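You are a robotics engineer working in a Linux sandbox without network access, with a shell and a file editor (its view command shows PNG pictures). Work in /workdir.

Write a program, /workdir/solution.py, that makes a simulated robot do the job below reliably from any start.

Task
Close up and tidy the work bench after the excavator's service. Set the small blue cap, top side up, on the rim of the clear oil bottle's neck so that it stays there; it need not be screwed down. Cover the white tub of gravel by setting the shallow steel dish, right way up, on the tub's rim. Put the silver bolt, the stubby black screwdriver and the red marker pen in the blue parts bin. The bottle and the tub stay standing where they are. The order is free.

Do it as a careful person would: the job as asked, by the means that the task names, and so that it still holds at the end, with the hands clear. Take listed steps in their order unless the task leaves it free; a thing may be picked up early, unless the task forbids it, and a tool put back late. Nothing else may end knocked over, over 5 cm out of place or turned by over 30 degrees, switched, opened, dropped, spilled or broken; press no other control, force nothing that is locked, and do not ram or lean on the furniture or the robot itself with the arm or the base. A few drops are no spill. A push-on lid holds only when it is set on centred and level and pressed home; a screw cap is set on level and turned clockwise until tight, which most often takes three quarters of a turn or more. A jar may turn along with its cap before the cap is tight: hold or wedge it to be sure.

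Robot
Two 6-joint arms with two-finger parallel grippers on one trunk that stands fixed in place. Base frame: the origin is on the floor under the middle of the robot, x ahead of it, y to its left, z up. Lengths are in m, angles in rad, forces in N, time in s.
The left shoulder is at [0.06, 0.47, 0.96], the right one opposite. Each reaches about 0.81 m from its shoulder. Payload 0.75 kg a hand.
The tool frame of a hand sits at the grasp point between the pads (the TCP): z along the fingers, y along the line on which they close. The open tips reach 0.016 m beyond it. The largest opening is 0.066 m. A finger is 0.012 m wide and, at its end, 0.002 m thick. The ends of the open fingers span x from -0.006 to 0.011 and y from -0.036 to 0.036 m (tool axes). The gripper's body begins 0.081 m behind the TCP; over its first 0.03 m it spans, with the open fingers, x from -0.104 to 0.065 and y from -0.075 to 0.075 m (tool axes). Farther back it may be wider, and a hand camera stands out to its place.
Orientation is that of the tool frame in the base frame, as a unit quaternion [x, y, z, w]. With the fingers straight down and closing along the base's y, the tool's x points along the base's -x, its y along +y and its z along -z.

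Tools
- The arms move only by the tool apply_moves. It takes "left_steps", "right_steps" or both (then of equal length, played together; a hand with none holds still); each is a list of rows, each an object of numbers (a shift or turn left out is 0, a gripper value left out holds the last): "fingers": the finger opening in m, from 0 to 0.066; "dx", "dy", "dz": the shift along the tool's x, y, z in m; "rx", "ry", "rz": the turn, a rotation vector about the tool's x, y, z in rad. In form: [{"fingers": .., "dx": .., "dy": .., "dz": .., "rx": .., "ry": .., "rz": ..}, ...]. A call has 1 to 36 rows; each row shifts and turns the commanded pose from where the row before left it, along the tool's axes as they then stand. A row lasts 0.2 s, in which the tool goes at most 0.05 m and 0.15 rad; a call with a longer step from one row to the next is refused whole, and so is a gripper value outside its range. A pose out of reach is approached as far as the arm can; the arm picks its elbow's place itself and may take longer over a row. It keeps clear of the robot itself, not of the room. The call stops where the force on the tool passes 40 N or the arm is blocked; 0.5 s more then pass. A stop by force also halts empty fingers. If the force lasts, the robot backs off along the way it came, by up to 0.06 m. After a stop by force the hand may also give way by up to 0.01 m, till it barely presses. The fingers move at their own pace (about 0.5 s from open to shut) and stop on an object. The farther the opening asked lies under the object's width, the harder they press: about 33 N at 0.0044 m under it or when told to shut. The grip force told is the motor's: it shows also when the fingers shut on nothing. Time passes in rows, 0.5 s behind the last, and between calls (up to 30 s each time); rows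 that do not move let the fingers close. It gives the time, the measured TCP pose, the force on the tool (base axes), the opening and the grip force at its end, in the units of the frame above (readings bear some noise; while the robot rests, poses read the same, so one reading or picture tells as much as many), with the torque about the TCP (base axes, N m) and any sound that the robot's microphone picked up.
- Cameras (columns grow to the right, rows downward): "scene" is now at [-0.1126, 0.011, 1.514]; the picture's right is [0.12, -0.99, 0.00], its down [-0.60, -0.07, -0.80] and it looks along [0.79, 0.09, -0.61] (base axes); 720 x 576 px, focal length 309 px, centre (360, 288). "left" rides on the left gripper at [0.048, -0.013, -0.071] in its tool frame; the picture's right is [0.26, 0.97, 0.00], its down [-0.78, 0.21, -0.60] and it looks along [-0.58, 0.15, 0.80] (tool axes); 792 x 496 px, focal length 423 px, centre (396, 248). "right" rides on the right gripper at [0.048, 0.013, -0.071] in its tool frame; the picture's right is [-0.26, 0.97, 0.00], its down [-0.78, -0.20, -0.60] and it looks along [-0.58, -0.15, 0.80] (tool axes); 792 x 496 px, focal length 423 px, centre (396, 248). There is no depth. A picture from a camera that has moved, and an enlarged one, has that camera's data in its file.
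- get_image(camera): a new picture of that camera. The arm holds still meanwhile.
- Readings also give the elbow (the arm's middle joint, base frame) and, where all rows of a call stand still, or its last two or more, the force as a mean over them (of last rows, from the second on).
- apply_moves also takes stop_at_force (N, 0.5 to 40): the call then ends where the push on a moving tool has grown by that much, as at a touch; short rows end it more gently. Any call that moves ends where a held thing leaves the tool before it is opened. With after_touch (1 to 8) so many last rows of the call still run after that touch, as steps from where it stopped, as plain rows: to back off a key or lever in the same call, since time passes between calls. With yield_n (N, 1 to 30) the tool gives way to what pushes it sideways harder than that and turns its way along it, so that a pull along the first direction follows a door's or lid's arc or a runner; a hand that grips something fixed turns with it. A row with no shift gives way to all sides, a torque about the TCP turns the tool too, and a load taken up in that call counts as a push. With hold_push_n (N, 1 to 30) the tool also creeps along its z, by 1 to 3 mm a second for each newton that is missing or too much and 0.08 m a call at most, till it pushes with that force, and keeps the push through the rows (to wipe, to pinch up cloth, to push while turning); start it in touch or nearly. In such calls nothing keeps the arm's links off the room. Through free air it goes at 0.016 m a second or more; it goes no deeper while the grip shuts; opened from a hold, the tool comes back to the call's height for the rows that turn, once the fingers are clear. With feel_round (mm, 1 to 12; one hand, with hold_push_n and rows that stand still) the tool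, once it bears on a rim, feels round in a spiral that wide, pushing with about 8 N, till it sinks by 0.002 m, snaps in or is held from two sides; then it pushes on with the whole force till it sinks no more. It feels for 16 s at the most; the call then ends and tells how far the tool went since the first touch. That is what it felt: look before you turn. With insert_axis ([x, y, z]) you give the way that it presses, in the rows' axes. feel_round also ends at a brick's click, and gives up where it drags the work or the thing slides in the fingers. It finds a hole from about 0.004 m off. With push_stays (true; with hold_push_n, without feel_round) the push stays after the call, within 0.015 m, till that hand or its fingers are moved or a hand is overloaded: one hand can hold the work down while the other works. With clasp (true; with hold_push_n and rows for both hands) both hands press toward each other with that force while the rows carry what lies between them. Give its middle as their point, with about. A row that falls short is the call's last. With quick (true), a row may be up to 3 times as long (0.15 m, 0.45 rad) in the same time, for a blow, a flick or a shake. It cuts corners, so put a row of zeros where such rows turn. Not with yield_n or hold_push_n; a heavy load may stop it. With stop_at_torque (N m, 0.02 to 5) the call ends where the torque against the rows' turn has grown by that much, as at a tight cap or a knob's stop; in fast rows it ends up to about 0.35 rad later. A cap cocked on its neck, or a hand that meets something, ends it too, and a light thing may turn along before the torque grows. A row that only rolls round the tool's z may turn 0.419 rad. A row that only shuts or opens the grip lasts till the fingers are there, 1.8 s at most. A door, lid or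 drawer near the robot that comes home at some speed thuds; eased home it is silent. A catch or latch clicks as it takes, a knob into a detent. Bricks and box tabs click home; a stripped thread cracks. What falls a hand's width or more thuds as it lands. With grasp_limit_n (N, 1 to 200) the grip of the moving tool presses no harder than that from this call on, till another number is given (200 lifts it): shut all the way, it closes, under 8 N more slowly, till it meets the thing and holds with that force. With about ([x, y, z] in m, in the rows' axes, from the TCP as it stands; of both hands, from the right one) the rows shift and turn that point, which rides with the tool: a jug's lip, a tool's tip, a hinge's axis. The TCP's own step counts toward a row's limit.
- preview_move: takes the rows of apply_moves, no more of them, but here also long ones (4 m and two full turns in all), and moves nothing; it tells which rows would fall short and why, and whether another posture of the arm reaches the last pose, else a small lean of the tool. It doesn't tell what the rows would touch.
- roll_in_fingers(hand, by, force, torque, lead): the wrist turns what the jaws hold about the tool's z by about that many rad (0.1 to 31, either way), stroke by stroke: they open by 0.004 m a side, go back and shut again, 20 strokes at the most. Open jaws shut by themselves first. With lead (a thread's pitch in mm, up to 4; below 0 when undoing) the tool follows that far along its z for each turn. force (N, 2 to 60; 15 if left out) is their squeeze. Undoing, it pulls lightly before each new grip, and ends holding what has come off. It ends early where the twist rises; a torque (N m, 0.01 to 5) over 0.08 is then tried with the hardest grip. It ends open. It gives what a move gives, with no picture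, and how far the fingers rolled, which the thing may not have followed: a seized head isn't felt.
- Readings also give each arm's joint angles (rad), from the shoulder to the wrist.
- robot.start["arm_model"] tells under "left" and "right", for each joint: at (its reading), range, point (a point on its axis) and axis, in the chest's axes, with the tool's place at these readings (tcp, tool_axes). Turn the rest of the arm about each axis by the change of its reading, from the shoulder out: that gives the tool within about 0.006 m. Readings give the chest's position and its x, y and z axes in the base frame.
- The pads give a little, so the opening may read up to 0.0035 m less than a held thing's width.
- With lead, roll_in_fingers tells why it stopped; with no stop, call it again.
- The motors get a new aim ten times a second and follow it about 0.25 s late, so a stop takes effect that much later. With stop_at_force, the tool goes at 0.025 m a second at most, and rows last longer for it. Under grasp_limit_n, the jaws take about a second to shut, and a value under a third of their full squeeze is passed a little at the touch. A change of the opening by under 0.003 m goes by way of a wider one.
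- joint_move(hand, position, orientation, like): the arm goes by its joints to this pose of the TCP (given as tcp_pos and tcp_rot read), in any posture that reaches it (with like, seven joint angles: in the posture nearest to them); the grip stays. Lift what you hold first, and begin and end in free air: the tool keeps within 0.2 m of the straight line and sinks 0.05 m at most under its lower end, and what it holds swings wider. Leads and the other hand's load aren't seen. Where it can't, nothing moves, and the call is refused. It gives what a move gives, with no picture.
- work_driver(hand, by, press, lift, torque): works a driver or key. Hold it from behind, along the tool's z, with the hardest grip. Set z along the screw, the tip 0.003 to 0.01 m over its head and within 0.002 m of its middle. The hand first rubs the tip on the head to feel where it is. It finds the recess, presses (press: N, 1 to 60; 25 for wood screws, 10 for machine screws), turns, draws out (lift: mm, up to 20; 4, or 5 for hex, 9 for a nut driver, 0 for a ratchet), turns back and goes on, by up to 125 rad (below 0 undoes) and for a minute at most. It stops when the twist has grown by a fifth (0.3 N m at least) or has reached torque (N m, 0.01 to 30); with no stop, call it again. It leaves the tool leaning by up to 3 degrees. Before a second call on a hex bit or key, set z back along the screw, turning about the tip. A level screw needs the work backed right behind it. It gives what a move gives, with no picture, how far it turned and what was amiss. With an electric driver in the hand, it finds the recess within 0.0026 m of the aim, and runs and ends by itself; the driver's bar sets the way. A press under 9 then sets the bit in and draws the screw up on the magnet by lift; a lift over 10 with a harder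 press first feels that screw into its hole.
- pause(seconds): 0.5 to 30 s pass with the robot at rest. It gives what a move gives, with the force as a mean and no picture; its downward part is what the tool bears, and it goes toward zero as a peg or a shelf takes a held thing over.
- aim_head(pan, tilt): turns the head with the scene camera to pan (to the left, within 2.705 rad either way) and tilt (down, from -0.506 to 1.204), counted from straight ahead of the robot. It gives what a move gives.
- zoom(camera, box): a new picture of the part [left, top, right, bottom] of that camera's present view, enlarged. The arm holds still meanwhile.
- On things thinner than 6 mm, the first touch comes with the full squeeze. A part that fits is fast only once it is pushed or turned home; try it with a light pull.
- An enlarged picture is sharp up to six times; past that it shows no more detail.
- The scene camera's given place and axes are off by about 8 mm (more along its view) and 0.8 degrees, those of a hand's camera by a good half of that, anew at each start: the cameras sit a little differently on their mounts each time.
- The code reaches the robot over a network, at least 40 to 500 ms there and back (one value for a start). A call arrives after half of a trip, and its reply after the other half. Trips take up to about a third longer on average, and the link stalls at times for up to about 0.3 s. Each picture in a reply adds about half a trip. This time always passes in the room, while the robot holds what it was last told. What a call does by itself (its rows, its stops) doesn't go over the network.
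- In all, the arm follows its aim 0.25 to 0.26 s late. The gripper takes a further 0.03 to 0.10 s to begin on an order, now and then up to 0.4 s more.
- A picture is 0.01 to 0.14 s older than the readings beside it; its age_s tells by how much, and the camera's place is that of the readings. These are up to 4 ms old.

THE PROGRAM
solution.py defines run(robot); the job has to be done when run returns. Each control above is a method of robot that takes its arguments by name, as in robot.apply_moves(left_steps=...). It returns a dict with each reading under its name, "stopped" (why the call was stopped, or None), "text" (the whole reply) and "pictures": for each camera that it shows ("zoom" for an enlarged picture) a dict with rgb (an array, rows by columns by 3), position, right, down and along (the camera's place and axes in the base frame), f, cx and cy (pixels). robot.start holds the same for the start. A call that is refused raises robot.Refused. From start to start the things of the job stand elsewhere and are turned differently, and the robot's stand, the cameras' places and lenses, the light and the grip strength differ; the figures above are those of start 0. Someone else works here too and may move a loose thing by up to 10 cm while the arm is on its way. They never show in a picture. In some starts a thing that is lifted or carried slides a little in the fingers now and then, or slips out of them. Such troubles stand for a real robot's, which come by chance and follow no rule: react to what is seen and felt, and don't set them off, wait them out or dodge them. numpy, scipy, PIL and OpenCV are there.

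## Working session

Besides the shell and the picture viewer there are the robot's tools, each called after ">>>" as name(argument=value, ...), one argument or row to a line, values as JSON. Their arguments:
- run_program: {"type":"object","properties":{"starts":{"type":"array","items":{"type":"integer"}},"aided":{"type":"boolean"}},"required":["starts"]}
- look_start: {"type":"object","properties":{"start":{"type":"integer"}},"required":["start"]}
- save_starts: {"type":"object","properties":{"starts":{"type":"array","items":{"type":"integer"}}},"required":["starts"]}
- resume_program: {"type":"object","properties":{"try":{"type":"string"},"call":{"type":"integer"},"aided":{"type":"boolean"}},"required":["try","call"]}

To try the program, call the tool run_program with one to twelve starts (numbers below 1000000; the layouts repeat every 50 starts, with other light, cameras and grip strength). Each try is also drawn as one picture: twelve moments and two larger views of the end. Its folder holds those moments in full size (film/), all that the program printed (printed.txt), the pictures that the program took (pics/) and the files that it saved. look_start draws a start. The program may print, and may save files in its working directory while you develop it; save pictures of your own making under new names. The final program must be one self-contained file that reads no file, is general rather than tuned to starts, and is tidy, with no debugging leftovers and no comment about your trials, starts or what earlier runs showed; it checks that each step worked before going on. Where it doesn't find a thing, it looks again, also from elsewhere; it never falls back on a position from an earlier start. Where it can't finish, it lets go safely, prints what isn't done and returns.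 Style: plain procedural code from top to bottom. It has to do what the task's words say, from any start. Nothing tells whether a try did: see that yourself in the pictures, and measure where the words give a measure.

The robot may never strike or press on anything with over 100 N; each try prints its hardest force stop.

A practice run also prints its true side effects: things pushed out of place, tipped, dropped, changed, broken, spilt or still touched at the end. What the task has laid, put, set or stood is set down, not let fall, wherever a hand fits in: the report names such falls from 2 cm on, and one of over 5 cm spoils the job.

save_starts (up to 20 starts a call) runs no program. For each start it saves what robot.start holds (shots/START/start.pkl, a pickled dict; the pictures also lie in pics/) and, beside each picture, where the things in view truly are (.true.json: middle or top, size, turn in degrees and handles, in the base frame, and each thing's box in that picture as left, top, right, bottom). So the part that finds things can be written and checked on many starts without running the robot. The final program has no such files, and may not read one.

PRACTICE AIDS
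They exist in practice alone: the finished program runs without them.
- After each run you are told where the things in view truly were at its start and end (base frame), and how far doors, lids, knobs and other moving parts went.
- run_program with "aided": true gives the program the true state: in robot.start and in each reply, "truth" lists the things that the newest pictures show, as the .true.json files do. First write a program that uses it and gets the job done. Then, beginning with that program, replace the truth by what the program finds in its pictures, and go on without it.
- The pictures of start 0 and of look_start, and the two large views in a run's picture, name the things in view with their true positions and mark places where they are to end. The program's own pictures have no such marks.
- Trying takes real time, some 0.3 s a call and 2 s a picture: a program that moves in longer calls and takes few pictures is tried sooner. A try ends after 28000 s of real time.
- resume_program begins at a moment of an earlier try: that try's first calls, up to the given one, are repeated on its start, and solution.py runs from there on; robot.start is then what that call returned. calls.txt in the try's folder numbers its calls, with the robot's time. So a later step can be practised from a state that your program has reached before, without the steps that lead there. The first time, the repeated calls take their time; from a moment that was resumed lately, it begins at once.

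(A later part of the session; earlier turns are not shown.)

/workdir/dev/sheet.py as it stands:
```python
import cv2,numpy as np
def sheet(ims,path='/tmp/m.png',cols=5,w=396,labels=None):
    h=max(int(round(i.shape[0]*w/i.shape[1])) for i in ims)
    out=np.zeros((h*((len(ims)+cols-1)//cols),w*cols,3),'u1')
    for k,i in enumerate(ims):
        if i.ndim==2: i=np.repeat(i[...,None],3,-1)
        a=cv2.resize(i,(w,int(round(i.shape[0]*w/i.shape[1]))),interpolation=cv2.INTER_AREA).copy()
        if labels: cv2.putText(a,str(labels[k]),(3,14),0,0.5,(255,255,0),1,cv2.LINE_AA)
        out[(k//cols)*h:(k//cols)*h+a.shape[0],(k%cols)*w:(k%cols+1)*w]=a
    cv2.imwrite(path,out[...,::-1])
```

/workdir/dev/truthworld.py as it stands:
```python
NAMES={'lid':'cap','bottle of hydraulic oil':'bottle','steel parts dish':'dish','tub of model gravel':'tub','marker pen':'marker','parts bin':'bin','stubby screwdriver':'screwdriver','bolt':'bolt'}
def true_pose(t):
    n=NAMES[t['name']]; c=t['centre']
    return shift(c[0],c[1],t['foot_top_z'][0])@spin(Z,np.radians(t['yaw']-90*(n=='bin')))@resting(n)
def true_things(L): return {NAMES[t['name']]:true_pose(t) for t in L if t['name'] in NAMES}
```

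```bash
cd /workdir/dev; cat parts/50_see.py
```

```text
# ---------------------------------------------------------------- finding things in pictures
# A thing is known by its outline and by spots of colour, given here in millimetres. A guessed pose
# is scored by how well both fit a picture; parts that are hidden count neither for nor against it.

# The maps made of a picture: two of the edges, by twice their angle, and one for each colour.
EDGE_COS, EDGE_SIN, BLUE, OTHER, RED, AMBER, WHITE, DARK, GLINT, BLACK, PLAIN = range(11)
UNDECIDED = 0.3
PASS_MARK = {"bin": 0.27, "tub": 0.17, "dish": 0.25, "bottle": 0.15, "cap": 0.38,
             "marker": 0.35, "screwdriver": 0.17, "bolt": 0.2}


def hoop(height, radius, faces=(90, -90), count=20):
    """A round edge: points, tangents and the normals of its two faces, tilted up by these degrees."""
    outward = ring(1, 0, count)
    normals = [outward * np.cos(tilt) + [0, 0, np.sin(tilt)] for tilt in np.radians(faces)]
    return np.stack([ring(radius / 1000, height / 1000, count), np.cross([0, 0, 1], outward), *normals], 1)


def crease(start, end, faces=((0, 0, 1), (0, 0, -1)), count=5):
    """A straight edge, in the same form as a hoop."""
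    points = np.linspace(start, end, 2 * count + 1)[1::2] / 1000
    along = np.subtract(end, start) / length(np.subtract(end, start))
    return np.stack(np.broadcast_arrays(points, along, *np.array(faces)), 1)


def looks(grain, edges, flanks, spots, lying=False):
    """Flanks are (height, radius, height, radius, count). Spots are (colour, x, y, z, way toward the camera)."""
    sides = [(*point, (r1 - r0) / (h1 - h0)) for h0, r0, h1, r1, count in flanks
             for point in np.linspace((h0, r0), (h1, r1), count) / 1000]
    return SimpleNamespace(edges=np.vstack(edges).astype(np.float32), sides=np.float32(sides).reshape(-1, 3),
                           colours=np.array(spots)[:, 0].astype(int), spots=np.float32(spots)[:, 1:] / 1000,
                           grain=grain / 1000, frame=spin(Y, np.pi / 2 * lying))


def bin_looks(a=115.5, b=72.5, a0=112.5, b0=70.5, top=125):
    down = (0, 0, -1)
    edges = [crease((-a, -b, top), (-a, b, top), count=9), crease((111, -60, 63.5), (111, 60, 63.5), count=9)]
    for side in (1, -1):
        edges += [crease((-a, side * b, top), (a, side * b, top), count=12),
                  crease((-a0, side * b0, 0), (a0, side * b0, 0), (down, (0, side, 0)), 8),
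                  crease((side * a0, -b0, 0), (side * a0, b0, 0), (down, (side, 0, 0)))]
        edges += [crease((end * a0, side * b0, 0), (end * a, side * b, top), ((end, 0, 0), (0, side, 0)))
                  for end in (1, -1)]
    spots = [(BLUE, x, y, z, 0) for x in (-100, 0, 100) for y, z in ((-68, 110), (68, 110), (-60, 15), (60, 15))]
    return looks(8, edges, [], [(BLUE, 0, 0, 40, 0), (BLUE, -110, 0, 110, 0)] + spots)


TOP, BOTTOM, BAND = (0, 90), (0, -90), (0, 0)
LOOKS = {
    "bin": bin_looks(),
    "tub": looks(5, [hoop(85, 58.4, count=40), hoop(0, 49.7, BOTTOM, 24)], [(10, 51.3, 75, 57, 5)],
                 [(WHITE, 0, 0, *spot) for spot in ((70, 0), (25, 52), (55, 55), (80, -50))]),
    "dish": looks(5, [hoop(41.5, 74.9, count=48), hoop(14, 62.3, (155, 155), 28), hoop(10.5, 63, (-20, -20), 32)], [],
                  [(WHITE, 0, 0, *spot) for spot in ((30, 0), (14, -40), (30, -68), (42, 50))]
                  + [(WHITE, *point, 0) for point in ring(55, 40, 4)]),
    "bottle": looks(3, [hoop(172.5, 17, TOP, 24), hoop(170.9, 17, BOTTOM, 24), hoop(188, 14, count=6),
                        hoop(5, 33, BOTTOM, 12)],
                    [(15, 32.7, 110, 32.7, 6), (140, 28, 160, 18, 2)],
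                    [(AMBER, 0, 0, *spot) for spot in ((100, 0), (90, -15), (12, 32))]
                    + [(BLUE, 0, 0, 171, 16), (BLUE, 0, 0, 171, 15)]),
    "cap": looks(3, [hoop(15.7, 16.6, TOP, 28), hoop(0, 16.5, BOTTOM, 28)], [(4, 17.2, 12, 17.2, 2)],
                 [(BLUE, 0, 0, 16, 0), (BLUE, 0, 0, 6, 16)] + [(BLUE, *point, 0) for point in ring(11, 16, 4)]
                 + [(OTHER, *point, 0) for point in ring(32, 8, 4)]),
    "marker": looks(4, [hoop(-67.5, 7.8, BOTTOM, 10), hoop(-59.7, 8.5, BAND, 10), hoop(18.8, 8.7, BAND, 10),
                        hoop(67.7, 7, TOP, 10)], [(-56, 8.5, 14, 8.5, 9), (26, 8.8, 62, 9.2, 5)],
                    [(WHITE, 0, 0, place, 8.5) for place in (0, -25, -50, 12)]
                    + [(RED, 0, 0, place, 8.5) for place in (-64, 26, 44, 60)], lying=True),
    "screwdriver": looks(3, [hoop(-43.2, 15, BAND, 14), hoop(3.1, 12.9, TOP, 14), hoop(32.4, 1.5, BAND, 4)],
                         [(-40, 17.6, -22, 17.5, 5), (-17, 16.5, -8, 14.2, 3), (9, 1.7, 30, 1.7, 4),
                          (36, 2.2, 43, 1.6, 2)],
                         [(DARK, 0, 0, place, 13) for place in (-4, -15, -26, -37)]
                         + [(GLINT, 0, 0, 19, 0), (GLINT, 0, 0, 28, 0), (BLACK, 0, 0, 39, 0)], lying=True),
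    "bolt": looks(2.5, [hoop(-28.3, 8.4, BOTTOM, 12), hoop(-21.8, 8.4, TOP, 12), hoop(29.1, 4, TOP, 8)],
                  [(-16, 3.3, 25, 3.3, 9)],
                  [(GLINT, 0, 0, place, 0) for place in (0, -14, 12, 23)]
                  + [(PLAIN, 6, y, place, 0) for y, place in ((-17, 5), (17, 5), (0, 48), (0, -50))], lying=True)}


def ramp(values, low, high):
    return np.clip((values - low) / (high - low), 0, 1)


def screen(world, view, name):
    """For each pixel, how far away the nearest arm part or other thing is."""
    solids = [carried(pose, solid) for other, pose in world.things.items() if other != name
              for solid in (BIN_WALLS if other == "bin" else [HULLS[other]])]
    for hand, (joints, gap) in view.postures.items():
        arm = world.arms[hand]
        tool = true_tool(arm, joints)
        finger = np.vstack([FINGER, FINGER_ROOT]) + [0, gap / 2, 0]
        solids += [carried(tool, finger), carried(tool, finger * [1, -1, 1])]
        if arm is not view.arm:
            solids += [carried(tool, part) for part in HAND_PARTS]
            solids += [carried(frame, LINK) for frame in arm_frames(hand, joints + arm.error[:6])[:2]]
    depth = np.full(view.rgb.shape[:2], 9, np.float32)
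    for points in sorted(solids, key=lambda points: -length(points.mean(0) - view.pose[:3, 3])):
        ahead = points[(points - view.pose[:3, 3]) @ view.pose[:3, Z] > 0.004]
        if len(ahead) > 2:
            corners = np.clip(project(view, ahead), -9999, 9999).round().astype(np.int32)
            cv2.fillConvexPoly(depth, cv2.convexHull(corners), float(length(points.mean(0) - view.pose[:3, 3])))
    return cv2.copyMakeBorder(cv2.erode(depth, np.ones((3, 3)))[1:-1, 1:-1], 1, 1, 1, 1, cv2.BORDER_CONSTANT, value=0)


def window(world, view, name, points, grain):
    """The part of a view round these points at about a grain to the pixel, with maps of edges and colours."""
    distance = length(points - view.pose[:3, 3])
    ahead = (points - view.pose[:3, 3]) @ view.pose[:3, Z] > 0.3 * distance
    if not ahead.any():
        return None
    scale = min(np.median(distance[ahead]) / (view.f * grain), 1.0)
    pixels = project(view, points[ahead])
    low, high = np.clip([pixels.min(0) - 9 / scale, pixels.max(0) + 9 / scale], 0, view.rgb.shape[1::-1]).astype(int)
    if np.min(high - low) * scale < 16:
        return None
    if view.bench is None:
        view.bench = bench_colour(view, view.arm.bench if view.arm else world.bench)
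    part = SimpleNamespace(**vars(view))
    cut = view.rgb[low[1]:high[1], low[0]:high[0]]
    part.rgb = cv2.resize(cut, None, fx=scale, fy=scale, interpolation=cv2.INTER_AREA)
    part.f, part.centre = view.f * scale, (view.centre - low + 0.5) * scale - 0.5
    part.depth = screen(world, part, name)
    colour = np.log(cv2.GaussianBlur(part.rgb.astype(np.float32), (0, 0), 0.6) + 8) - np.float32(view.bench)
    across, down = cv2.Sobel(colour, -1, 1, 0) / 8, cv2.Sobel(colour, -1, 0, 1) / 8
    xx, yy, xy = (cv2.transform(term, np.ones((1, 3)) / 3) for term in (across * across, down * down, across * down))
    energy = xx + yy
    norm = np.sqrt((energy + 1e-7) * (cv2.dilate(energy, np.ones((5, 5))) + 0.025 ** 2))
    red, green, blue = cv2.split(colour)
    light, warmth = (red + green + blue) / 3, red - blue
    relief = light - cv2.GaussianBlur(light, (0, 0), max(4, 0.003 / grain))
    neutral = 1 - ramp(np.abs(warmth - 0.05), 0.17, 0.3)
    part.maps = {EDGE_COS: (xx - yy) / norm,
                 EDGE_SIN: 2 * xy / norm,
                 BLUE: ramp(-warmth, 0.08, 0.3),
                 OTHER: 1 - ramp(-warmth, 0.08, 0.3),
                 RED: ramp(red - np.maximum(green, blue), 0.2, 0.45),
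                 AMBER: ramp(warmth, 0.12, 0.25) * (1 - ramp(red - green, 0.3, 0.45)),
                 WHITE: neutral * np.maximum(ramp(warmth, 0, 0.08) * ramp(light, -0.45, -0.2), ramp(light, 0.15, 0.35)),
                 DARK: neutral * ramp(warmth, 0, 0.08) * ramp(-light, 0.05, 0.25),
                 GLINT: neutral * ramp(relief, 0.03, 0.17),
                 BLACK: ramp(-relief, 0.08, 0.3),
                 PLAIN: 1 - ramp(np.sqrt(energy), 0.03, 0.08)}
    return part


def evidence(name, view, poses, edges=True):
    """How well each pose fits a window by colour and by outline (above 0 is in favour), and the share in sight."""
    model = LOOKS[name]
    local = (np.linalg.inv(view.pose) @ poses @ model.frame).astype(np.float32)
    eye = -np.einsum("nij,ni->nj", local[:, :3, :3], local[:, :3, 3])
    away = np.maximum(length(eye[:, :2]), 1e-3)[:, None, None]
    toward = eye[:, None] * np.float32([1, 1, 0]) / away

    def lookup(points):
        seen = carried(local, points)
        pixels = np.float32(view.centre) + np.float32(view.f) * seen[..., :2] / np.maximum(seen[..., 2:], 1e-3)
        return seen, pixels, sample(view.depth, pixels) > length(seen)

    _, pixels, visible = lookup(model.spots[:, :3] + toward * model.spots[:, 3:])
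    fit = np.zeros(visible.shape)
    for colour in set(model.colours):
        fit[:, model.colours == colour] = sample(view.maps[colour], pixels[:, model.colours == colour])
    colour_score = np.mean((fit - 0.5) * visible, 1)
    if not edges:
        return colour_score, visible.mean(1), None
    points, tangents = (np.broadcast_to(model.edges[:, k], (len(poses), len(model.edges), 3)) for k in (0, 1))
    facing = np.maximum(*(eye @ model.edges[:, k].T - np.sum(model.edges[:, 0] * model.edges[:, k], 1)
                          for k in (2, 3))) > 0
    height, radius, slope = model.sides.T[..., None]
    lean = np.clip((radius + slope * (eye[:, None, 2:] - height)) / away, -1, 1)
    upward = np.float32([0, 0, 1])
    for side in (1, -1):
        outward = lean * toward + side * np.sqrt(1 - lean ** 2) * np.cross(upward, toward)
        points = np.concatenate([points, outward * radius + upward * height], 1)
        tangents = np.concatenate([tangents, outward * slope + upward], 1)
        facing = np.concatenate([facing, np.abs(lean[..., 0]) < 1], 1)
    seen, pixels, visible = lookup(points)
    tangents = tangents @ np.swapaxes(local[:, :3, :3], 1, 2)
    u, v = (tangents[..., k] * seen[..., Z] - tangents[..., Z] * seen[..., k] for k in (X, Y))
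    fit = sample(view.maps[EDGE_COS], pixels) * (v * v - u * u) - sample(view.maps[EDGE_SIN], pixels) * 2 * u * v
    fit /= u * u + v * v + 1e-12
    share = (visible & facing) / np.maximum(facing.sum(1, keepdims=True), 1)
    return colour_score, share.sum(1), np.sum((np.maximum(fit, 0) - UNDECIDED) * share, 1)


def widened(points, margin):
    return (points[:, None] + margin * np.vstack([np.eye(3), -np.eye(3)[:2]])).reshape(-1, 3)


def windows(world, views, name, pose, margin, grain):
    points = widened(carried(pose, HULLS[name]), margin)
    return [part for part in (window(world, view, name, points, grain) for view in views) if part]


def score(name, parts, poses, colour_weight=0.5):
    total = np.zeros(len(poses))
    for part in parts:
        colour, _, outline = evidence(name, part, poses)
        total += outline + colour_weight * colour
    return total


def refine(world, name, views, pose, spread, grains=(0.003, 0.0015, 0.0008), pivot=np.eye(4)):
    """The best pose near this one; spread is how far it may be off, in the axes of the pivot."""
    spread = np.array(spread, float)
    step, width = np.zeros(6), spread.copy()
    back = np.linalg.inv(pivot)
    for grain in grains:
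        parts = windows(world, views, name, pose @ pivot @ nudge(step) @ back, 0.005 + 3 * width[:3].max(), grain)
        for _ in range(3):
            steps = step + width * world.random.normal(size=(160, 6)) * (np.arange(160) > 0)[:, None]
            fit = score(name, parts, pose @ pivot @ nudge(steps) @ back, colour_weight=0.1)
            fit -= 0.004 * np.sum((steps / (spread + 1e-9)) ** 2, 1)
            best = steps[np.argsort(-fit)[:12]]
            step, width = best[:4].mean(0), 0.7 * best.std(0) + 0.3 * width
    return pose @ pivot @ nudge(step) @ back


def merit(world, name, views, pose):
    """By how much a pose fits better than it has to, and how many whole views of the thing that rests on."""
    total = share = 0.0
    for part in windows(world, views, name, pose, 0.02, LOOKS[name].grain / 3):
        colour, seen, outline = evidence(name, part, pose[None])
        total, share = total + outline[0] + 0.5 * colour[0], share + seen[0]
    return total - PASS_MARK[name] * share, share


def level_spread(name, spread):
    return spread * np.array([1, 1, 0, 0, 0, (name not in ROUND) / HULLS[name][:, X].max()])


def slide(world, name, views, pose, spread):
    """Refine the pose of a thing that lies or stands still: it can only shift sideways and turn."""
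    grain = LOOKS[name].grain
    grains = [max(spread, grain / 2), max(spread / 2, grain / 3), grain / 4]
    return refine(world, name, views, pose, level_spread(name, spread), grains, np.linalg.inv(resting(name)))


def support(world, places):
    """The height of what a small thing would lie on at these places."""
    return BENCH + BIN_FLOOR * over_bin(world, shift(*places.T))


def laid_down(world, name, poses):
    """How a thing will lie once it is let go from each of these poses."""
    places = shift(*poses[:, :2, 3].T, support(world, poses[:, :3, 3]))
    return places @ spin(Z, np.arctan2(poses[:, 1, X], poses[:, 0, X])) @ resting(name)


def room_to_lie(world, name, poses):
    return clearance(world, carried(poses, HULLS[name]), (name, "bin"), None)


def distinct(poses, spacing, count):
    """The first few poses that differ from each other in place or heading."""
    kept = []
    while len(poses) and len(kept) < count:
        kept.append(poses[0])
        elsewhere = length(poses[:, :3, 3] - poses[0, :3, 3]) > spacing
        poses = poses[elsewhere | (poses[:, :3, X] @ poses[0, :3, X] < 0.8)]
    return np.array(kept)


def guesses(world, name, view, around, reach):
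    """The few poses within reach of a point that fit this view best."""
    model, step, size = LOOKS[name], 1.3 * LOOKS[name].grain, HULLS[name].max(0)
    places = lattice(*(np.arange(max(middle - reach, low), min(middle + reach, high), step)
                       for middle, (low, high) in zip(around, BENCH_SPAN)), BENCH).reshape(-1, 3)
    places = places[shows_bench(view, places)]
    coarse, fine = (window(world, view, name, widened(places[::11], size.max()), grain)
                    for grain in (model.grain, model.grain / 2))
    if coarse is None:
        return []
    if name in GOALS:
        places[:, Z] = support(world, places)
    keys = places + carried(resting(name) @ model.frame, model.spots[:1, :3])
    pixels = project(coarse, keys)
    places = places[(sample(coarse.maps[model.colours[0]], pixels) > 0.3)
                    & (sample(coarse.depth, pixels) > length(keys - view.pose[:3, 3]))]
    if not len(places):
        return []
    turns = 1 if name in ROUND else int(4 * size[X] / model.grain)
    poses = shift(*places.T)[:, None] @ (spin(Z, np.arange(turns) * 2 * np.pi / turns) @ resting(name))
    poses = poses.reshape(-1, 4, 4)
    colours = [evidence(name, coarse, batch, False)[0] for batch in np.array_split(poses, len(poses) // 20000 + 1)]
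    poses = poses[np.argsort(-np.concatenate(colours))[:8000]]
    poses = distinct(poses[np.argsort(-score(name, [coarse], poses))], 2 * step, 100)
    jitter = world.random.normal(size=(60, 6)) * level_spread(name, 0.6 * step)
    poses = (poses[:, None] @ (np.linalg.inv(resting(name)) @ nudge(jitter) @ resting(name))).reshape(-1, 4, 4)
    return distinct(poses[np.argsort(-score(name, [fine], poses))], 4 * step, 3)
```

```bash
cd /workdir/dev; cat parts/60_plan.py parts/70_move.py; cat /tmp/st.py; cat build.sh
```

```text
# ---------------------------------------------------------------- planning
# Grips and ways of setting down are each described by a few values in -1..1, which are then
# searched for the least strain.

def way_to_grip(width, room, depth, bite, span, pitch, roll, twist=np.eye(4), handicap=0.0):
    """A grip by the width between the pads, the free room at each pad, how far the tips may and should go
    below the line of contact, the range of places along the thing, and the largest pitch and roll.

    With a twist, the fingers come at an angle to the thing and turn it into line as they shut."""
    return SimpleNamespace(width=width, room=room, depth=depth, bite=bite, span=span, pitch=pitch, roll=roll,
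                           twist=twist, handicap=handicap)


SKEWS = spin(Z, np.array([0.6, -0.6]))
GRIPS = {"cap": [way_to_grip(0.034, 0.008, 0.007, 0.007, (-4, 4), 0.85, 0.0)],
         "dish": [way_to_grip(0.004, 0.011, 0.012, 0.012, (-4, 4), 0.75, 0.0),
                  way_to_grip(0.004, 0.015, 0.012, 0.012, (-4, 4), 0.75, 0.0, spin(X, -0.4), 2.0)],
         "marker": [way_to_grip(0.017, 0.006, 0.0075, 0.0075, (-0.045, 0.045), 0.8, 0.45)],
         "screwdriver": [way_to_grip(0.035, 0.005, 0.014, 0.012, (-0.034, -0.024), 0.8, 0.55)]
         + [way_to_grip(0.035, 0.013, 0.014, 0.012, (-0.03, -0.024), 0.8, 0.55, skew, 3.0) for skew in SKEWS],
         "bolt": [way_to_grip(0.0095, 0.005, 0.006, 0.006, (-0.008, 0.004), 0.8, 0.4),
                  way_to_grip(0.016, 0.005, 0.0075, 0.0075, (-0.026, -0.024), 0.8, 0.4, handicap=1.0),
                  way_to_grip(0.058, 0.004, 0.0055, 0.0055, None, 0.8, 0.0, handicap=0.5)]
         + [way_to_grip(0.0095, 0.011, 0.006, 0.006, (-0.004, 0.004), 0.8, 0.4, skew, 2.0) for skew in SKEWS],
         "bin": [way_to_grip(0.003, 0.011, 0.009, 0.009, (-0.149, 0.149), 0.8, 0.1)]}
BACK_OFF = 0.028
BIN_DRAW = 0.036
# Random values are raised to these powers, so that most first guesses are nearly level and low.
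BIAS = np.array([1, 1, 3, 1, 1, 1, 1, 3, 3, 3])


def open_gap(grip):
    return min(grip.width + 2 * grip.room, FULL_GAP)


def grip_pose(name, grip, values):
    """From four values: the open tool's pose in the thing's frame, the thing's pose in the shut tool, and strains."""
    low, high = grip.span or (0, 0)
    place = low + (high - low) * (values[:, 0] + 1) / 2
    pitch, roll = values[:, 1] * grip.pitch, values[:, 2] * grip.roll
    if name == "cap":
        contact = spin(Z, place) @ shift(z=0.01)
    elif name == "dish":
        contact = spin(Z, place) @ shift(y=DISH_RADIUS - 0.002, z=DISH_HEIGHT) @ spin(X, -DISH_FLARE) @ shift(z=-0.011)
    elif name == "bin":
        wall = np.round(place / 0.1)
        across = np.where(wall == 0, *BIN_HALF) - 0.002
        contact = spin(Z, (wall + 1) * np.pi / 2) @ shift(0.8 * (place - 0.1 * wall), across, BIN_HEIGHT - 0.006)
    else:
        contact = shift(x=place) @ spin(Y, -np.arcsin(resting(name)[0, 2])) @ spin(Z, 0.0 if grip.span else np.pi / 2)
    bite = (grip.depth - (open_gap(grip) / 2 + 0.002) * np.abs(np.sin(roll))) / np.cos(roll)
    beyond = (np.minimum(bite, grip.bite) - 0.006 * np.abs(np.sin(pitch))) / np.cos(pitch)
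    tool = (spin(X, roll) @ spin(Y, pitch) @ DOWN @ spin(Z, np.pi * (values[:, 3] > 0))
            @ shift(x=-PAD_MIDDLE, z=beyond - TIP))
    terms = [np.maximum(1 - (bite - 0.002) / (min(grip.depth, 0.009) - 0.002), 0), 0.5 * np.abs(values[:, 1]),
             np.abs(place) / 0.07 * (name == "marker")]
    return contact @ grip.twist @ tool, np.linalg.inv(contact @ tool), np.stack(terms, -1)


def backed_off(tool, distance=BACK_OFF):
    """The tool pose drawn back as nearly upward as open fingers can go past what lies between them."""
    upward = np.array([0, 0, 1]) - tool[..., :3, Y] * tool[..., 2:3, Y]
    return shift(*np.moveaxis(upward * distance / length(upward)[..., None], -1, 0)) @ tool


def visit_strains(world, arm, name, grip, tools, held=None, ignore=()):
    """The strains of being at these tool poses with open fingers, and of backing off from there.

    Backing off need not be exact, so it may take more reach, the more so once the thing is in hand."""
    terms = strains(world, arm, tools, open_gap(grip), None if held is None else name, held, (name, *ignore))
    leaving = strains(world, arm, backed_off(tools), open_gap(grip), ignore=(name, *ignore))
    terms[:, :4] = np.maximum(terms[:, :4], leaving - [0.4 if arm.load else 0.1, 0, 0, 0])
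    sideways = ramp((tools @ arm.mount)[:, 2, Z], -0.7, 0.2)
    # The dish droops in the fingers and is hard to lift with a stretched arm, so it is kept nearer.
    far_dish = ramp(length(wrist_offset(arm.hand, tools)), 0.545, 0.575) * (name == "dish")
    return np.column_stack([terms, sideways, *[far_dish] * 5])


def tipped_onto(name, grip, held, pose, floor, values):
    """A pose tipped and rolled by two values and brought down until the thing or a finger touches the floor."""
    pose = pose @ spin(Y, 0.6 * values[:, 0]) @ spin(X, 0.9 * values[:, 1])
    points = carried(pose, HULLS[name]), carried(pose @ np.linalg.inv(held), hand_points(open_gap(grip)))
    return shift(z=floor - np.hstack(points)[..., Z].min(-1)) @ pose


def fall_strains(world, name, pose):
    fall = np.maximum(pose[:, 2, 3] - laid_down(world, name, pose)[:, 2, 3], 0)
    return [np.sqrt(fall / 0.038)] * 5 + [ramp(fall, 0.011, 0.019)] * 2 + [np.maximum(fall / 0.02 - 0.9, 0)]


def set_down_pose(world, arm, name, grip, held, site, values):
    """The thing's pose when it is let go at a site, and the strains of that, from six values."""
    turned = spin(Z, 1.2 * np.pi * values[:, 0])
    if site in SEAT_HEIGHT:
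        pose, terms = seat_of(world, site) @ turned, []
    elif site == "bench":
        area = world.free_area
        places = (area.min_bound + area.max_bound + values[:, 1:3] * (area.max_bound - area.min_bound)) / 2
        pose = shift(*places.T, BENCH) @ turned @ resting(name)
        outside = carried(pose, HULLS[name])[..., :2] @ area.equations[:, :2].T + area.equations[:, 2]
        terms = [np.maximum(1 + outside.max((1, 2)) / 0.01, 0), 2.0 * over_bin(world, pose)]
        if name in RESTING:
            pose = tipped_onto(name, grip, held, pose, BENCH, values[:, 3:5] * [1, 0.3])
            terms += fall_strains(world, name, pose)
    else:
        pose = world.things["bin"] @ shift(*(values[:, 1:3] * (BIN_HALF - 0.02)).T) @ turned
        floor = BENCH + BIN_FLOOR + 0.002 + 0.04 * np.abs(values[:, 5])
        pose = tipped_onto(name, grip, held, pose, floor, values[:, 3:5])
        room = room_to_lie(world, name, laid_down(world, name, pose))
        terms = fall_strains(world, name, pose) + [ramp(-room, -0.008, 0.004)] * 4
    ignore = [site] if site in SEAT_HEIGHT else []
    visit = visit_strains(world, arm, name, grip, pose @ np.linalg.inv(held), held, ignore)
    return pose, np.column_stack([visit, *terms])


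def optimise(terms_of, values, random, rounds, crowd=100):
    """Differential evolution from these first values; gives the best values, their cost and worst strain."""
    costs = cost_of(terms_of(values))
    best = np.argsort(costs)[:crowd]
    values, costs = values[best], costs[best]
    for _ in range(rounds):
        leader = values[np.argsort(costs)[random.integers(crowd // 5, size=crowd)]]
        a, b = values[random.integers(crowd, size=(2, crowd))]
        trial = values + random.uniform(0.2, 0.9, (crowd, 1)) * (leader - values + a - b)
        trial = np.where(random.random(values.shape) < 0.85, np.clip(trial, -1, 1), values)
        trial_costs = cost_of(terms_of(trial))
        better = trial_costs < costs
        values[better], costs[better] = trial[better], trial_costs[better]
    best = values[[costs.argmin()]]
    return best, costs.min(), terms_of(best).max()


def scattered(world, values, count):
    return np.clip(values + world.random.normal(0, 0.03, (count, values.size)) * (np.arange(count) > 0)[:, None], -1, 1)


def easiest_grip(world, arm, name, grip, poses):
    """The tool's pose in the thing's frame that is easiest with the thing in all these poses, and its worst strain."""
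    def terms_of(values):
        tool, _, terms = grip_pose(name, grip, values)
        visits = [visit_strains(world, arm, name, grip, pose @ tool, ignore=bases_under(world, name)) for pose in poses]
        return np.hstack([terms, *visits])

    values, _, worst = optimise(terms_of, world.random.uniform(-1, 1, (600, 4)), world.random, 20)
    return grip_pose(name, grip, values)[0][0], worst


def plan_legs(world, name, legs):
    """The first leg of the easiest way to move a thing by these legs, each an arm, a grip and a site."""
    def terms_of(values):
        pose, terms = world.things[name], []
        for (arm, grip, site), part in zip(legs, np.split(values, len(legs), 1)):
            tool, held, grip_terms = grip_pose(name, grip, part[:, :4])
            terms += [grip_terms, visit_strains(world, arm, name, grip, pose @ tool, ignore=bases_under(world, name))]
            pose, end_terms = set_down_pose(world, arm, name, grip, held, site, part[:, 4:])
            pose, terms = laid_down(world, name, pose), terms + [end_terms]
        return np.hstack(terms)

    first = world.random.uniform(-1, 1, (1500, 10 * len(legs))) ** np.tile(BIAS, len(legs))
    if len(legs) == 1 and name in world.second_legs:
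        first[:30] = scattered(world, world.second_legs[name], 30)
    values, cost, worst = optimise(terms_of, first, world.random, 70 * len(legs))
    arm, grip, site = legs[0]
    tool, held, _ = grip_pose(name, grip, values[:, :4])
    cost += grip.handicap + 2 * (len(legs) - 1) + 3 * world.failures.count((name, legs[-1][0].hand))
    return SimpleNamespace(name=name, legs=legs, arm=arm, grip=grip, site=site, tool=tool[0], held=held[0],
                           ending=values[:, 4:10], rest=values[:, 10:], cost=cost,
                           worst=worst, limit=max(worst, 1.03) + 0.12)


def plan_move(world, name, limit):
    """A plan that takes a thing to its goal or, if that is too hard, to a better place on the bench."""
    goal, plans = GOALS[name], []
    finishers = [arm for arm in world.arms.values()
                 if length(world.things[goal][:2, 3] - SHOULDER[arm.hand][:2]) < 0.84]
    for grip, by_bench in product(GRIPS[name], (False, True)):
        starters = [arm for arm in world.arms.values()
                    if easiest_grip(world, arm, name, grip, [world.things[name]])[1] < limit + 0.05]
        for first, last in product(starters, finishers):
            if by_bench:
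                plans.append(plan_legs(world, name, [(first, grip, "bench"), (last, GRIPS[name][0], goal)]))
            elif first is last:
                plans += [plan_legs(world, name, [(first, grip, goal)]) for _ in range(2)]
        if any(plan.worst < 1.03 and plan.cost < 5 + grip.handicap for plan in plans):
            break
    else:
        plans += [plan_legs(world, name, plan.legs) for plan in sorted(plans, key=lambda plan: plan.cost)[:3] * 2]
    best = min((plan for plan in plans if plan.worst < limit), key=lambda plan: plan.cost, default=None)
    if best and best.site == "bench":
        world.second_legs[name] = best.rest
    return best


def plan_draw(world, name, limit):
    """A plan that draws the bin a little toward the nearer arm, if this thing can then be put in it."""
    start, grip = world.things["bin"], GRIPS["bin"][0]
    arm = world.arms[min(HANDS, key=lambda hand: length(start[:3, 3] - SHOULDER[hand]))]
    toward = SHOULDER[arm.hand] - start[:3, 3]
    headings = np.arctan2(toward[Y], toward[X]) + np.array([0, 0.4, -0.4, 0.8, -0.8])
    draws = shift(BIN_DRAW * np.cos(headings), BIN_DRAW * np.sin(headings))
    around = [other for other in world.things if other != "bin" and not in_bin(world, other)]
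    points = np.vstack([carried(world.things[other], HULLS[other]) for other in around])
    others = [other for other in world.things if other != "bin"]
    free = clearance(world, carried(np.linalg.inv(draws), points), others, np.zeros(len(draws), bool)) > 0.008
    if not free.any():
        return None
    draw = draws[free][0]
    imagined = SimpleNamespace(**{**vars(world), "things": dict(world.things), "second_legs": {}})
    settle_on(imagined, "bin", draw @ start)
    tool, worst = easiest_grip(world, arm, "bin", grip, [start, draw @ start])
    if worst > limit or not plan_move(imagined, name, limit):
        return None
    return SimpleNamespace(name="bin", arm=arm, grip=grip, site="bench", tool=tool, draw=draw, limit=limit + 0.12)


def adapt_ending(world, plan):
    """Plan the setting down anew for how things lie now, keeping near the old plan if that can be."""
    arm, old = plan.arm, plan.ending

    def terms_of(values):
        terms = set_down_pose(world, arm, plan.name, plan.grip, arm.load_pose, plan.site, values)[1]
        return np.c_[terms, np.minimum(np.abs(values - old) / 0.15, 1) * 0.7]

    plan.ending, _, worst = optimise(terms_of, scattered(world, old, 200), world.random, 15)
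    if worst > plan.limit - 0.05:
        plan.ending, _, worst = optimise(terms_of, world.random.uniform(-1, 1, (1500, 6)) ** BIAS[4:], world.random, 60)
    if worst > plan.limit:
        raise Setback(f"the {plan.name} cannot be set down there with this grip")
    return set_down_pose(world, arm, plan.name, plan.grip, arm.load_pose, plan.site, plan.ending)[0][0]


# ---------------------------------------------------------------- getting about

PARK = np.array([0.0, -0.14, 1.39, 0.0, 1.9, 0.0])
MIRROR = {"left": np.ones(6), "right": np.array([-1, 1, 1, -1, 1, -1])}
# Postures of the left arm, all high above the things, that show the bench from many sides.
SURVEY = np.array([PARK,
                   [-0.1, 0.38, 0.8, -0.8, 1.92, -0.63],
                   [-0.5, 0.24, 1.03, 0.55, 1.35, -2.5],
                   [-0.78, -0.38, 1.62, 0.32, 1.42, 0.12],
                   [-0.95, 0.38, 0.8, 0.8, 2.04, 1.98],
                   [-0.5, 0.27, 0.99, -0.35, 1.22, 2.15],
                   [0.05, 0.05, 1.3, -0.6, 1.35, 2.75]])
CLIMB_STEP = 0.014
SIDESTEPS = lattice(*[(0, -1, 1)] * 5).reshape(-1, 5)


def lowest_point(arm, tool):
    points = hand_points(arm.gap)
    if arm.load:
        points = np.vstack([points, carried(arm.load_pose, HULLS[arm.load])])
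    return carried(tool, points)[..., Z].min(-1)


def climb(world, arm, poses, level, ignore):
    """Extend a list of tool poses upward to this level, leaning and sidestepping where that helps."""
    turns = nudge(np.c_[np.zeros((len(SIDESTEPS), 3)), 0.07 * SIDESTEPS[:, 2:]])
    while lowest_point(arm, poses[-1]) < level and len(poses) < 30:
        options = turns @ poses[-1]
        options[:, :3, 3] = poses[-1][:3, 3] + np.c_[0.008 * SIDESTEPS[:, :2], np.full(len(SIDESTEPS), CLIMB_STEP)]
        terms = strains(world, arm, options, arm.gap, arm.load, arm.load_pose, ignore, 0.03)
        poses.append(options[np.argmin(cost_of(terms) + 0.03 * np.abs(SIDESTEPS).sum(1))])


def through(arm, poses):
    return [joints for start, end in zip(poses, poses[1:]) for joints in straight(arm, start, end)]


def rise(world, arm, height, ignore=()):
    poses = [tool_now(arm)]
    climb(world, arm, poses, lowest_point(arm, poses[0]) + height, ignore)
    follow(world, arm, through(arm, poses), 0.07)


def joint_line(start, end):
    return np.linspace(start, end, int(np.abs(end - start).max() / 0.03) + 2)[1:]


def apart(one, other):
    """About how far the parts of the hand are from each other in two tool poses."""
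    step = step_between(one, other)
    return length(step[..., :3]) + 0.08 * length(step[..., 3:])


def route(world, arm, goal, ignore=()):
    """Joint readings that lead up from here, across at the lowest safe level and down to the goal."""
    up, down = [tool_now(arm)], [goal]
    lowest = min(max(lowest_point(arm, up[0]), lowest_point(arm, goal)), BENCH + BIN_HEIGHT + 0.04)
    for level in np.arange(lowest - CLIMB_STEP, BENCH + 0.3, CLIMB_STEP):
        climb(world, arm, up, level, ignore)
        climb(world, arm, down, level, ignore)
        across = joint_line(*joints_for(arm, np.array([up[-1], down[-1]])))
        tools = true_tool(arm, across)
        terms = strains(world, arm, tools, arm.gap, arm.load, arm.load_pose, room=0.04)
        floor = np.clip(level - 0.04, BENCH + 0.02, BENCH + 0.15)
        clear = terms[:, 2:].max() < 0.5 and lowest_point(arm, tools).min() > floor
        if clear or apart(up[-1], down[-1]) < 0.03:
            return np.array([*through(arm, up), *across, *through(arm, down[::-1])])
    raise Setback(f"the {arm.hand} arm has no free way")


def park(world, arm):
    if np.abs(arm.joints - PARK).max() > 0.1:
        follow(world, arm, route(world, arm, true_tool(arm, PARK)), 0.2)


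def tour(world, postures):
    """Pictures from both hands in these postures, headed by one of the whole bench from the head."""
    views = []
    for arm in world.arms.values():
        for joints in postures * MIRROR[arm.hand]:
            follow(world, arm, joint_line(arm.joints, joints), 0.22)
            views.append(hand_view(world, arm))
        follow(world, arm, joint_line(arm.joints, PARK), 0.22)
    return [bench_view(world)] + views


def survey(world):
    """Picture the bench from many sides, and calibrate cameras and arms."""
    arms = list(world.arms.values())
    world.robot.aim_head(pan=0.0, tilt=0.76)
    for arm in arms:
        follow(world, arm, joint_line(arm.joints, PARK), 0.2)
        set_fingers(world, arm, FULL_GAP)
    scene, *views = tour(world, SURVEY)
    world.bench_map, world.bench = bench_pattern(scene, MAP_GRID)[0], bench_colour(scene)
    for reach in (45, 6):
        for view in views:
            register(world, view, reach)
        if not all(arm.sightings for arm in arms):
            raise Setback("the hand cameras could not be matched to the bench")
        calibrate(world, arms, with_scene=True)
    scene.pose = scene_camera(world)
    for view in views:
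        view.pose = hand_camera(view.arm, view.joints)
    for arm in arms:
        arm.bench = np.median([bench_colour(view) for view in views if view.arm is arm], 0)
    return [scene] + views


exec(open('/workdir/dev/replay.py').read())
L=readlog('039_start179')
V=[v for v in L if v.tag=='stock' and v.n<152]
V=[v for v in V if not v.hand][-1:]+[v for v in V if v.hand]
w=rebuild(L,V[0]); t=tr(V[-1],'bolt'); print(t,len(V))
for v in V[1:]:
    post={h:(a['joints'],a['gap']) for h,a in v.arms.items()}; img(v); v.arm=w.arms[v.hand]; v.postures=post; v.bench=None
pose=shift(t['centre'][0]-0.002,t['centre'][1]-0.003,BENCH+0.029)@spin(Y,-np.pi/2)
pose=refine(w,'bolt',V,pose,[0,0.003,0.003,0,0,0]); print(pose[:3,3],merit(w,'bolt',V,pose))
ims=[];lab=[]
for v in V:
    o=overlay(w,v,'bolt',pose,size=220,margin=0.02)
    if o is not None and o[2]>0.1: ims.append(o[0]); lab.append('%.2f %.2f %.2f'%o[1:])
sheet(ims,cols=6,w=220,labels=lab)
#!/bin/bash
# usage: build.sh [tail]
cd /workdir/dev
if [ -n "$1" ]; then cat parts/*.py truthworld.py tail_$1.py > ../solution.py; else cat parts/*.py > ../solution.py; fi
python -m py_compile ../solution.py && wc -l ../solution.py; rm -rf ../__pycache__
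```

```bash
cd /workdir/dev; ls -d ../tries/* 2>/dev/null | tail -3; ls /workdir; cat replay.py; cat load.py; cat brief.sh; cat tail_log.py
```

```text
dev
pics
runs
shots
solution.py
start0
exec(open('/workdir/dev/load.py').read())
def tr(v,n): return next((t for t in v.truth.values() if NAMES.get(t['name'])==n),None)
def centre(n, p): return (p @ shift(z=0 if n in RESTING else HULLS[n][:, 2].max() / 2))[:3, 3]
def replay(L,i,things=None):
    w,arm,views=pair(L,i); v=L[i]; w.things={k:p for k,p in v.before.items() if k!='lp'} if things is None else things
    if arm.load: arm.load_pose=v.before['lp']; w.things[arm.load]=tool_now(arm)@arm.load_pose
    return w,arm,views
import glob,pickle,sys,time,json
sys.path.insert(0,'/workdir/dev')
for _f in sorted(glob.glob('/workdir/dev/parts/[0-8]*.py')): exec(compile(open(_f).read().replace('    if not edges:\n','    DEBUG[5:] = [pixels, fit, visible]\n    if not edges:\n').replace('    return colour_score, share.sum(1)','    DEBUG[:5] = [pixels, 0, fit, visible & facing, points]\n    return colour_score, share.sum(1)'),_f,'exec'))
DEBUG=[0]*8
np.set_printoptions(precision=3,suppress=True,linewidth=200)
from sheet import sheet
exec(open('/workdir/dev/truthworld.py').read())
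def readlog(run):
    L=pickle.load(open(f'/workdir/runs/{run}/log.pkl','rb')); out=[]
    for d in L:
        v=SimpleNamespace(**d); v.png=v.rgb; v.rgb=None; v.hand=v.arm; out.append(v)
    return out
def img(v):
    if v.rgb is None: v.rgb=cv2.imdecode(v.png,1)
    return v.rgb
def draw(im,v,P,col=(255,0,0),closed=False,dots=False):
    uv=np.round(project(v,P).clip(-9999,9999)*16).astype('i4')
    if dots:
        for p in uv: cv2.circle(im,tuple(map(int,p)),24,col,-1,cv2.LINE_AA,4)
    else: cv2.polylines(im,[uv],closed,col,1,cv2.LINE_AA,4)
def rebuild(L,v,base=None):
    """a world and a usable view for log entry v"""
    arms={h:SimpleNamespace(hand=h,**a) for h,a in v.arms.items()}
    new=hasattr(v,'before')
    w=SimpleNamespace(arms=arms,things=dict(v.things) if new else true_things(v.truth.values()),random=np.random.default_rng(0),lost=set(),bench=getattr(v,'scene_bench',None))
    img(v); v.arm=arms[v.hand] if v.hand else None
    v.postures={h:(a.joints,a.gap) for h,a in arms.items()}
    v.bench=None if new else bench_colour(v)
    if new and v.tag=='survey':
        for a in arms.values(): a.bench=getattr(a,'bench',None)
    return w
def pair(L,i):
    w=rebuild(L,L[i+1]); rebuild(L,L[i]); L[i].arm=w.arms[L[i].hand]
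    return w,L[i].arm,[L[i+1],L[i]]
def overlay(w,v,name,pose,grain=0.0008,size=300,margin=0.008):
    P=windows(w,[v],name,pose,margin,grain)
    if not P: return None
    P=P[0]; c,sh,o=evidence(name,P,pose[None]); px,_,fit,vis,_,sp,sf,sv=DEBUG
    k=size/max(P.rgb.shape[:2]); im=np.zeros((size,size,3),'u1'); b=cv2.resize(P.rgb,None,fx=k,fy=k,interpolation=cv2.INTER_CUBIC)[:size,:size]; im[:b.shape[0],:b.shape[1]]=b
    for p,f,ok in zip((px[0]+.5)*k-.5,fit[0],vis[0]):
        if ok: cv2.circle(im,tuple(map(int,np.round(p*16))),20,(0,255,0) if f>0.5 else (255,255,0) if f>0.25 else (255,0,0),-1,cv2.LINE_AA,4)
    for p,f,ok in zip((sp[0]+.5)*k-.5,sf[0],sv[0]):
        if ok: cv2.circle(im,tuple(map(int,np.round(p*16))),44,(0,255,255) if f>0.5 else (255,0,255),1,cv2.LINE_AA,4)
    return im,c[0],sh[0],o[0]
def survey_of(run):
    L=readlog(run); w=rebuild(L,L[0]); V=[L[0]]
    for v in L[1:]:
        if v.tag!='survey': break
        post={h:(a['joints'],a['gap']) for h,a in v.arms.items()}
        img(v); v.arm=w.arms[v.hand]; v.postures=post; v.bench=bench_colour(v)
        if v.bench is None: v.bench=V[-1].bench
        V.append(v)
    return w,V
RUNS=['010_start3']+[f'011_start{n}' for n in (0,1,2,4,6,7,8,9,11,13,16,19)]
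def crop(im,px,pad=12):
    lo,hi=px.min(0)-pad,px.max(0)+pad; n=int((hi-lo).max()); return cv2.getRectSubPix(im,(n,n),tuple(map(float,np.round((lo+hi)/2))))
def big(im,w): return cv2.resize(im,(w,w),interpolation=cv2.INTER_CUBIC)
#!/bin/bash
# brief.sh run from to [width]: notes without the err vectors
sed 's/  */ /g; s/\[ /[/g; s/ \]/]/g; s/ c=[0-9]*//; s/ t=[0-9]*//; s/(the readings.*//; s/the force on the tool passed its limit//; s/; the commanded pose.*//' /workdir/runs/$1/notes.txt | awk -F'[][]' -v a=$2 -v b=$3 '$2+0>=a && $2+0<=b' | cut -c1-${4:-200}

# ======== development tail: logging only
import pickle, time
np.set_printoptions(precision=1, suppress=True, linewidth=200)
LOG = []; TRUTH = {}; FRESH = []; CLOCK = [0.0]; NOTES = open('notes.txt', 'w'); COUNT = [0]; T0 = [0]
def note(*a, loud=False):
    s = f'[{COUNT[0]} t={CLOCK[0]:.0f} c={time.process_time() - T0[0]:.0f}] ' + ' '.join(f'{x:.2f}' if isinstance(x, float) else str(x) for x in a)
    NOTES.write(s + '\n'); NOTES.flush()
    if loud: _print(s, flush=True)
_print = print
def print(*a): note(*a, loud=True)
class Spy:
    def __init__(s, r): s.r = r; s.start = r.start; s.Refused = r.Refused; s.take(r.start)
    def take(s, rep):
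        if rep.get('pictures'):
            FRESH[:] = rep.get('truth', [])
            for t in FRESH: TRUTH[t['name']] = t
        CLOCK[0] = rep.get('time', CLOCK[0])
    def __getattr__(s, k):
        def f(**kw):
            rep = getattr(s.r, k)(**kw); s.take(rep); COUNT[0] += 1
            t = rep.get('text', '')
            if 'sound' in t or 'heard' in t or rep.get('stopped'): note('   TEXT', rep.get('stopped'), [l[:120] for l in t.split('\n') if 'sound' in l or 'heard' in l])
            return rep
        return f
PENDING = []
def keep(world, tag):
    for view, truth, fresh, n in PENDING:
        d = dict(vars(view)); d['rgb'] = cv2.imencode('.png', view.rgb, [cv2.IMWRITE_PNG_COMPRESSION, 1])[1]
        d['arm'] = view.arm and view.arm.hand
        d.update(scene_given=world.scene_given, scene_error=world.scene_error, tag=tag, n=n, truth=truth, fresh=fresh, things=dict(world.things), before=dict(BEFORE), lost=set(world.lost), scene_bench=getattr(world, 'bench', None),
                 arms={h: dict(joints=view.postures[h][0], gap=view.postures[h][1], load=a.load, load_pose=a.load_pose, error=a.error, mount=a.mount, bench=a.bench) for h, a in world.arms.items()})
        LOG.append(d)
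    PENDING.clear()
BEFORE = {}
def wrap(name, after=None, before=None):
    f = globals()[name]
    def g(*a, **k):
        if before: before(*a, **k)
        r = None
        try:
            r = f(*a, **k); return r
        finally:
            if after: after(r, *a, **k)
    globals()[name] = g
def pend(v, *a):
    if v is not None: PENDING.append((v, dict(TRUTH), [t['name'] for t in FRESH], COUNT[0]))
for _n in ('hand_view', 'scene_close_up', 'bench_view'): wrap(_n, pend)
def tr(n):
    return next((t for t in TRUTH.values() if NAMES.get(t['name']) == n), None)
def centre(n, p): return (p @ shift(z=0 if n in RESTING else HULLS[n][:, 2].max() / 2))[:3, 3]
def err(w, n):
    t = tr(n)
    return '' if t is None else f"err {(centre(n, w.things[n]) - t['centre']) * 1000} z {t['centre'][2] * 1000:.0f} tilt {t['tilt']}"
def after_look(r, w, arm, name):
    views = [p[0] for p in PENDING]; keep(w, name)
    s = ''
    for n in dict.fromkeys([name] + [arm.load] * bool(arm.load)):
        R = [merit(w, n, [v], w.things[n]) for v in views]
        st = step_between(BEFORE[n], w.things[n]) if n != arm.load else step_between(BEFORE['lp'], arm.load_pose)
        s += f' | {n} ' + ' '.join('%.2f/%.1f' % x for x in R) + f' moved {length(st[:3]) * 1000:.1f}mm {np.degrees(length(st[3:])):.0f}d ' + err(w, n)
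    for n in w.things:
        if n not in (name, arm.load) and n in BEFORE and apart(BEFORE[n], w.things[n]) > 0.004: s += f' | ALSO {n} {length((BEFORE[n] - w.things[n])[:3, 3]) * 1000:.0f}mm ' + err(w, n)
    note('  look', len(LOG) - 2, 'tcp', (tool_now(arm)[:3, 3] * 1000).round(), 'gap %.1f' % (arm.gap * 1000), s, w.lost or '')
def before_look(w, arm, name): BEFORE.clear(); BEFORE.update(w.things, lp=arm.load_pose)
wrap('look', after_look, before_look)
wrap('survey', lambda r, w: keep(w, 'survey'))
wrap('take_stock', lambda r, w: (keep(w, 'stock'), note('stock', w.lost, {n: bool(is_done(w, n)) for n in GOALS})))
wrap('search', lambda r, w, n, views, *a: note(' search', n, n in w.lost and 'LOST' or '%.2f/%.1f ' % merit(w, n, views, w.things[n]) + err(w, n)))
wrap('plan_move', lambda p, w, n, lim: note('PLAN', n, *((p.arm.hand, p.site, 'g%d' % [g is p.grip for g in GRIPS[n]].index(True), 'cost', float(p.cost), 'worst', float(p.worst), 'lean', np.degrees(np.arccos(-(w.things[n] @ p.tool)[2, 2])).round()) if p else ('NONE',))))
wrap('plan_draw', lambda p, w, n, lim: note('DRAW for', n, p and (p.arm.hand, p.draw[:2, 3] * 1000)))
wrap('settle', lambda r, w, arm, tool, *a: note('    settle', step_between(tool, tool_now(arm))[:3] * 1000))
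wrap('set_fingers', lambda r, w, arm, gap: note('    fingers', '%.1f -> %.1f' % (gap * 1000, arm.gap * 1000)))
_run = run
def run(robot):
    T0[0] = time.process_time(); t1 = time.time()
    try:
        _run(Spy(robot))
    finally:
        pickle.dump(LOG, open('log.pkl', 'wb')); print('end: real', round(time.time() - t1), 'views', len(LOG))
```

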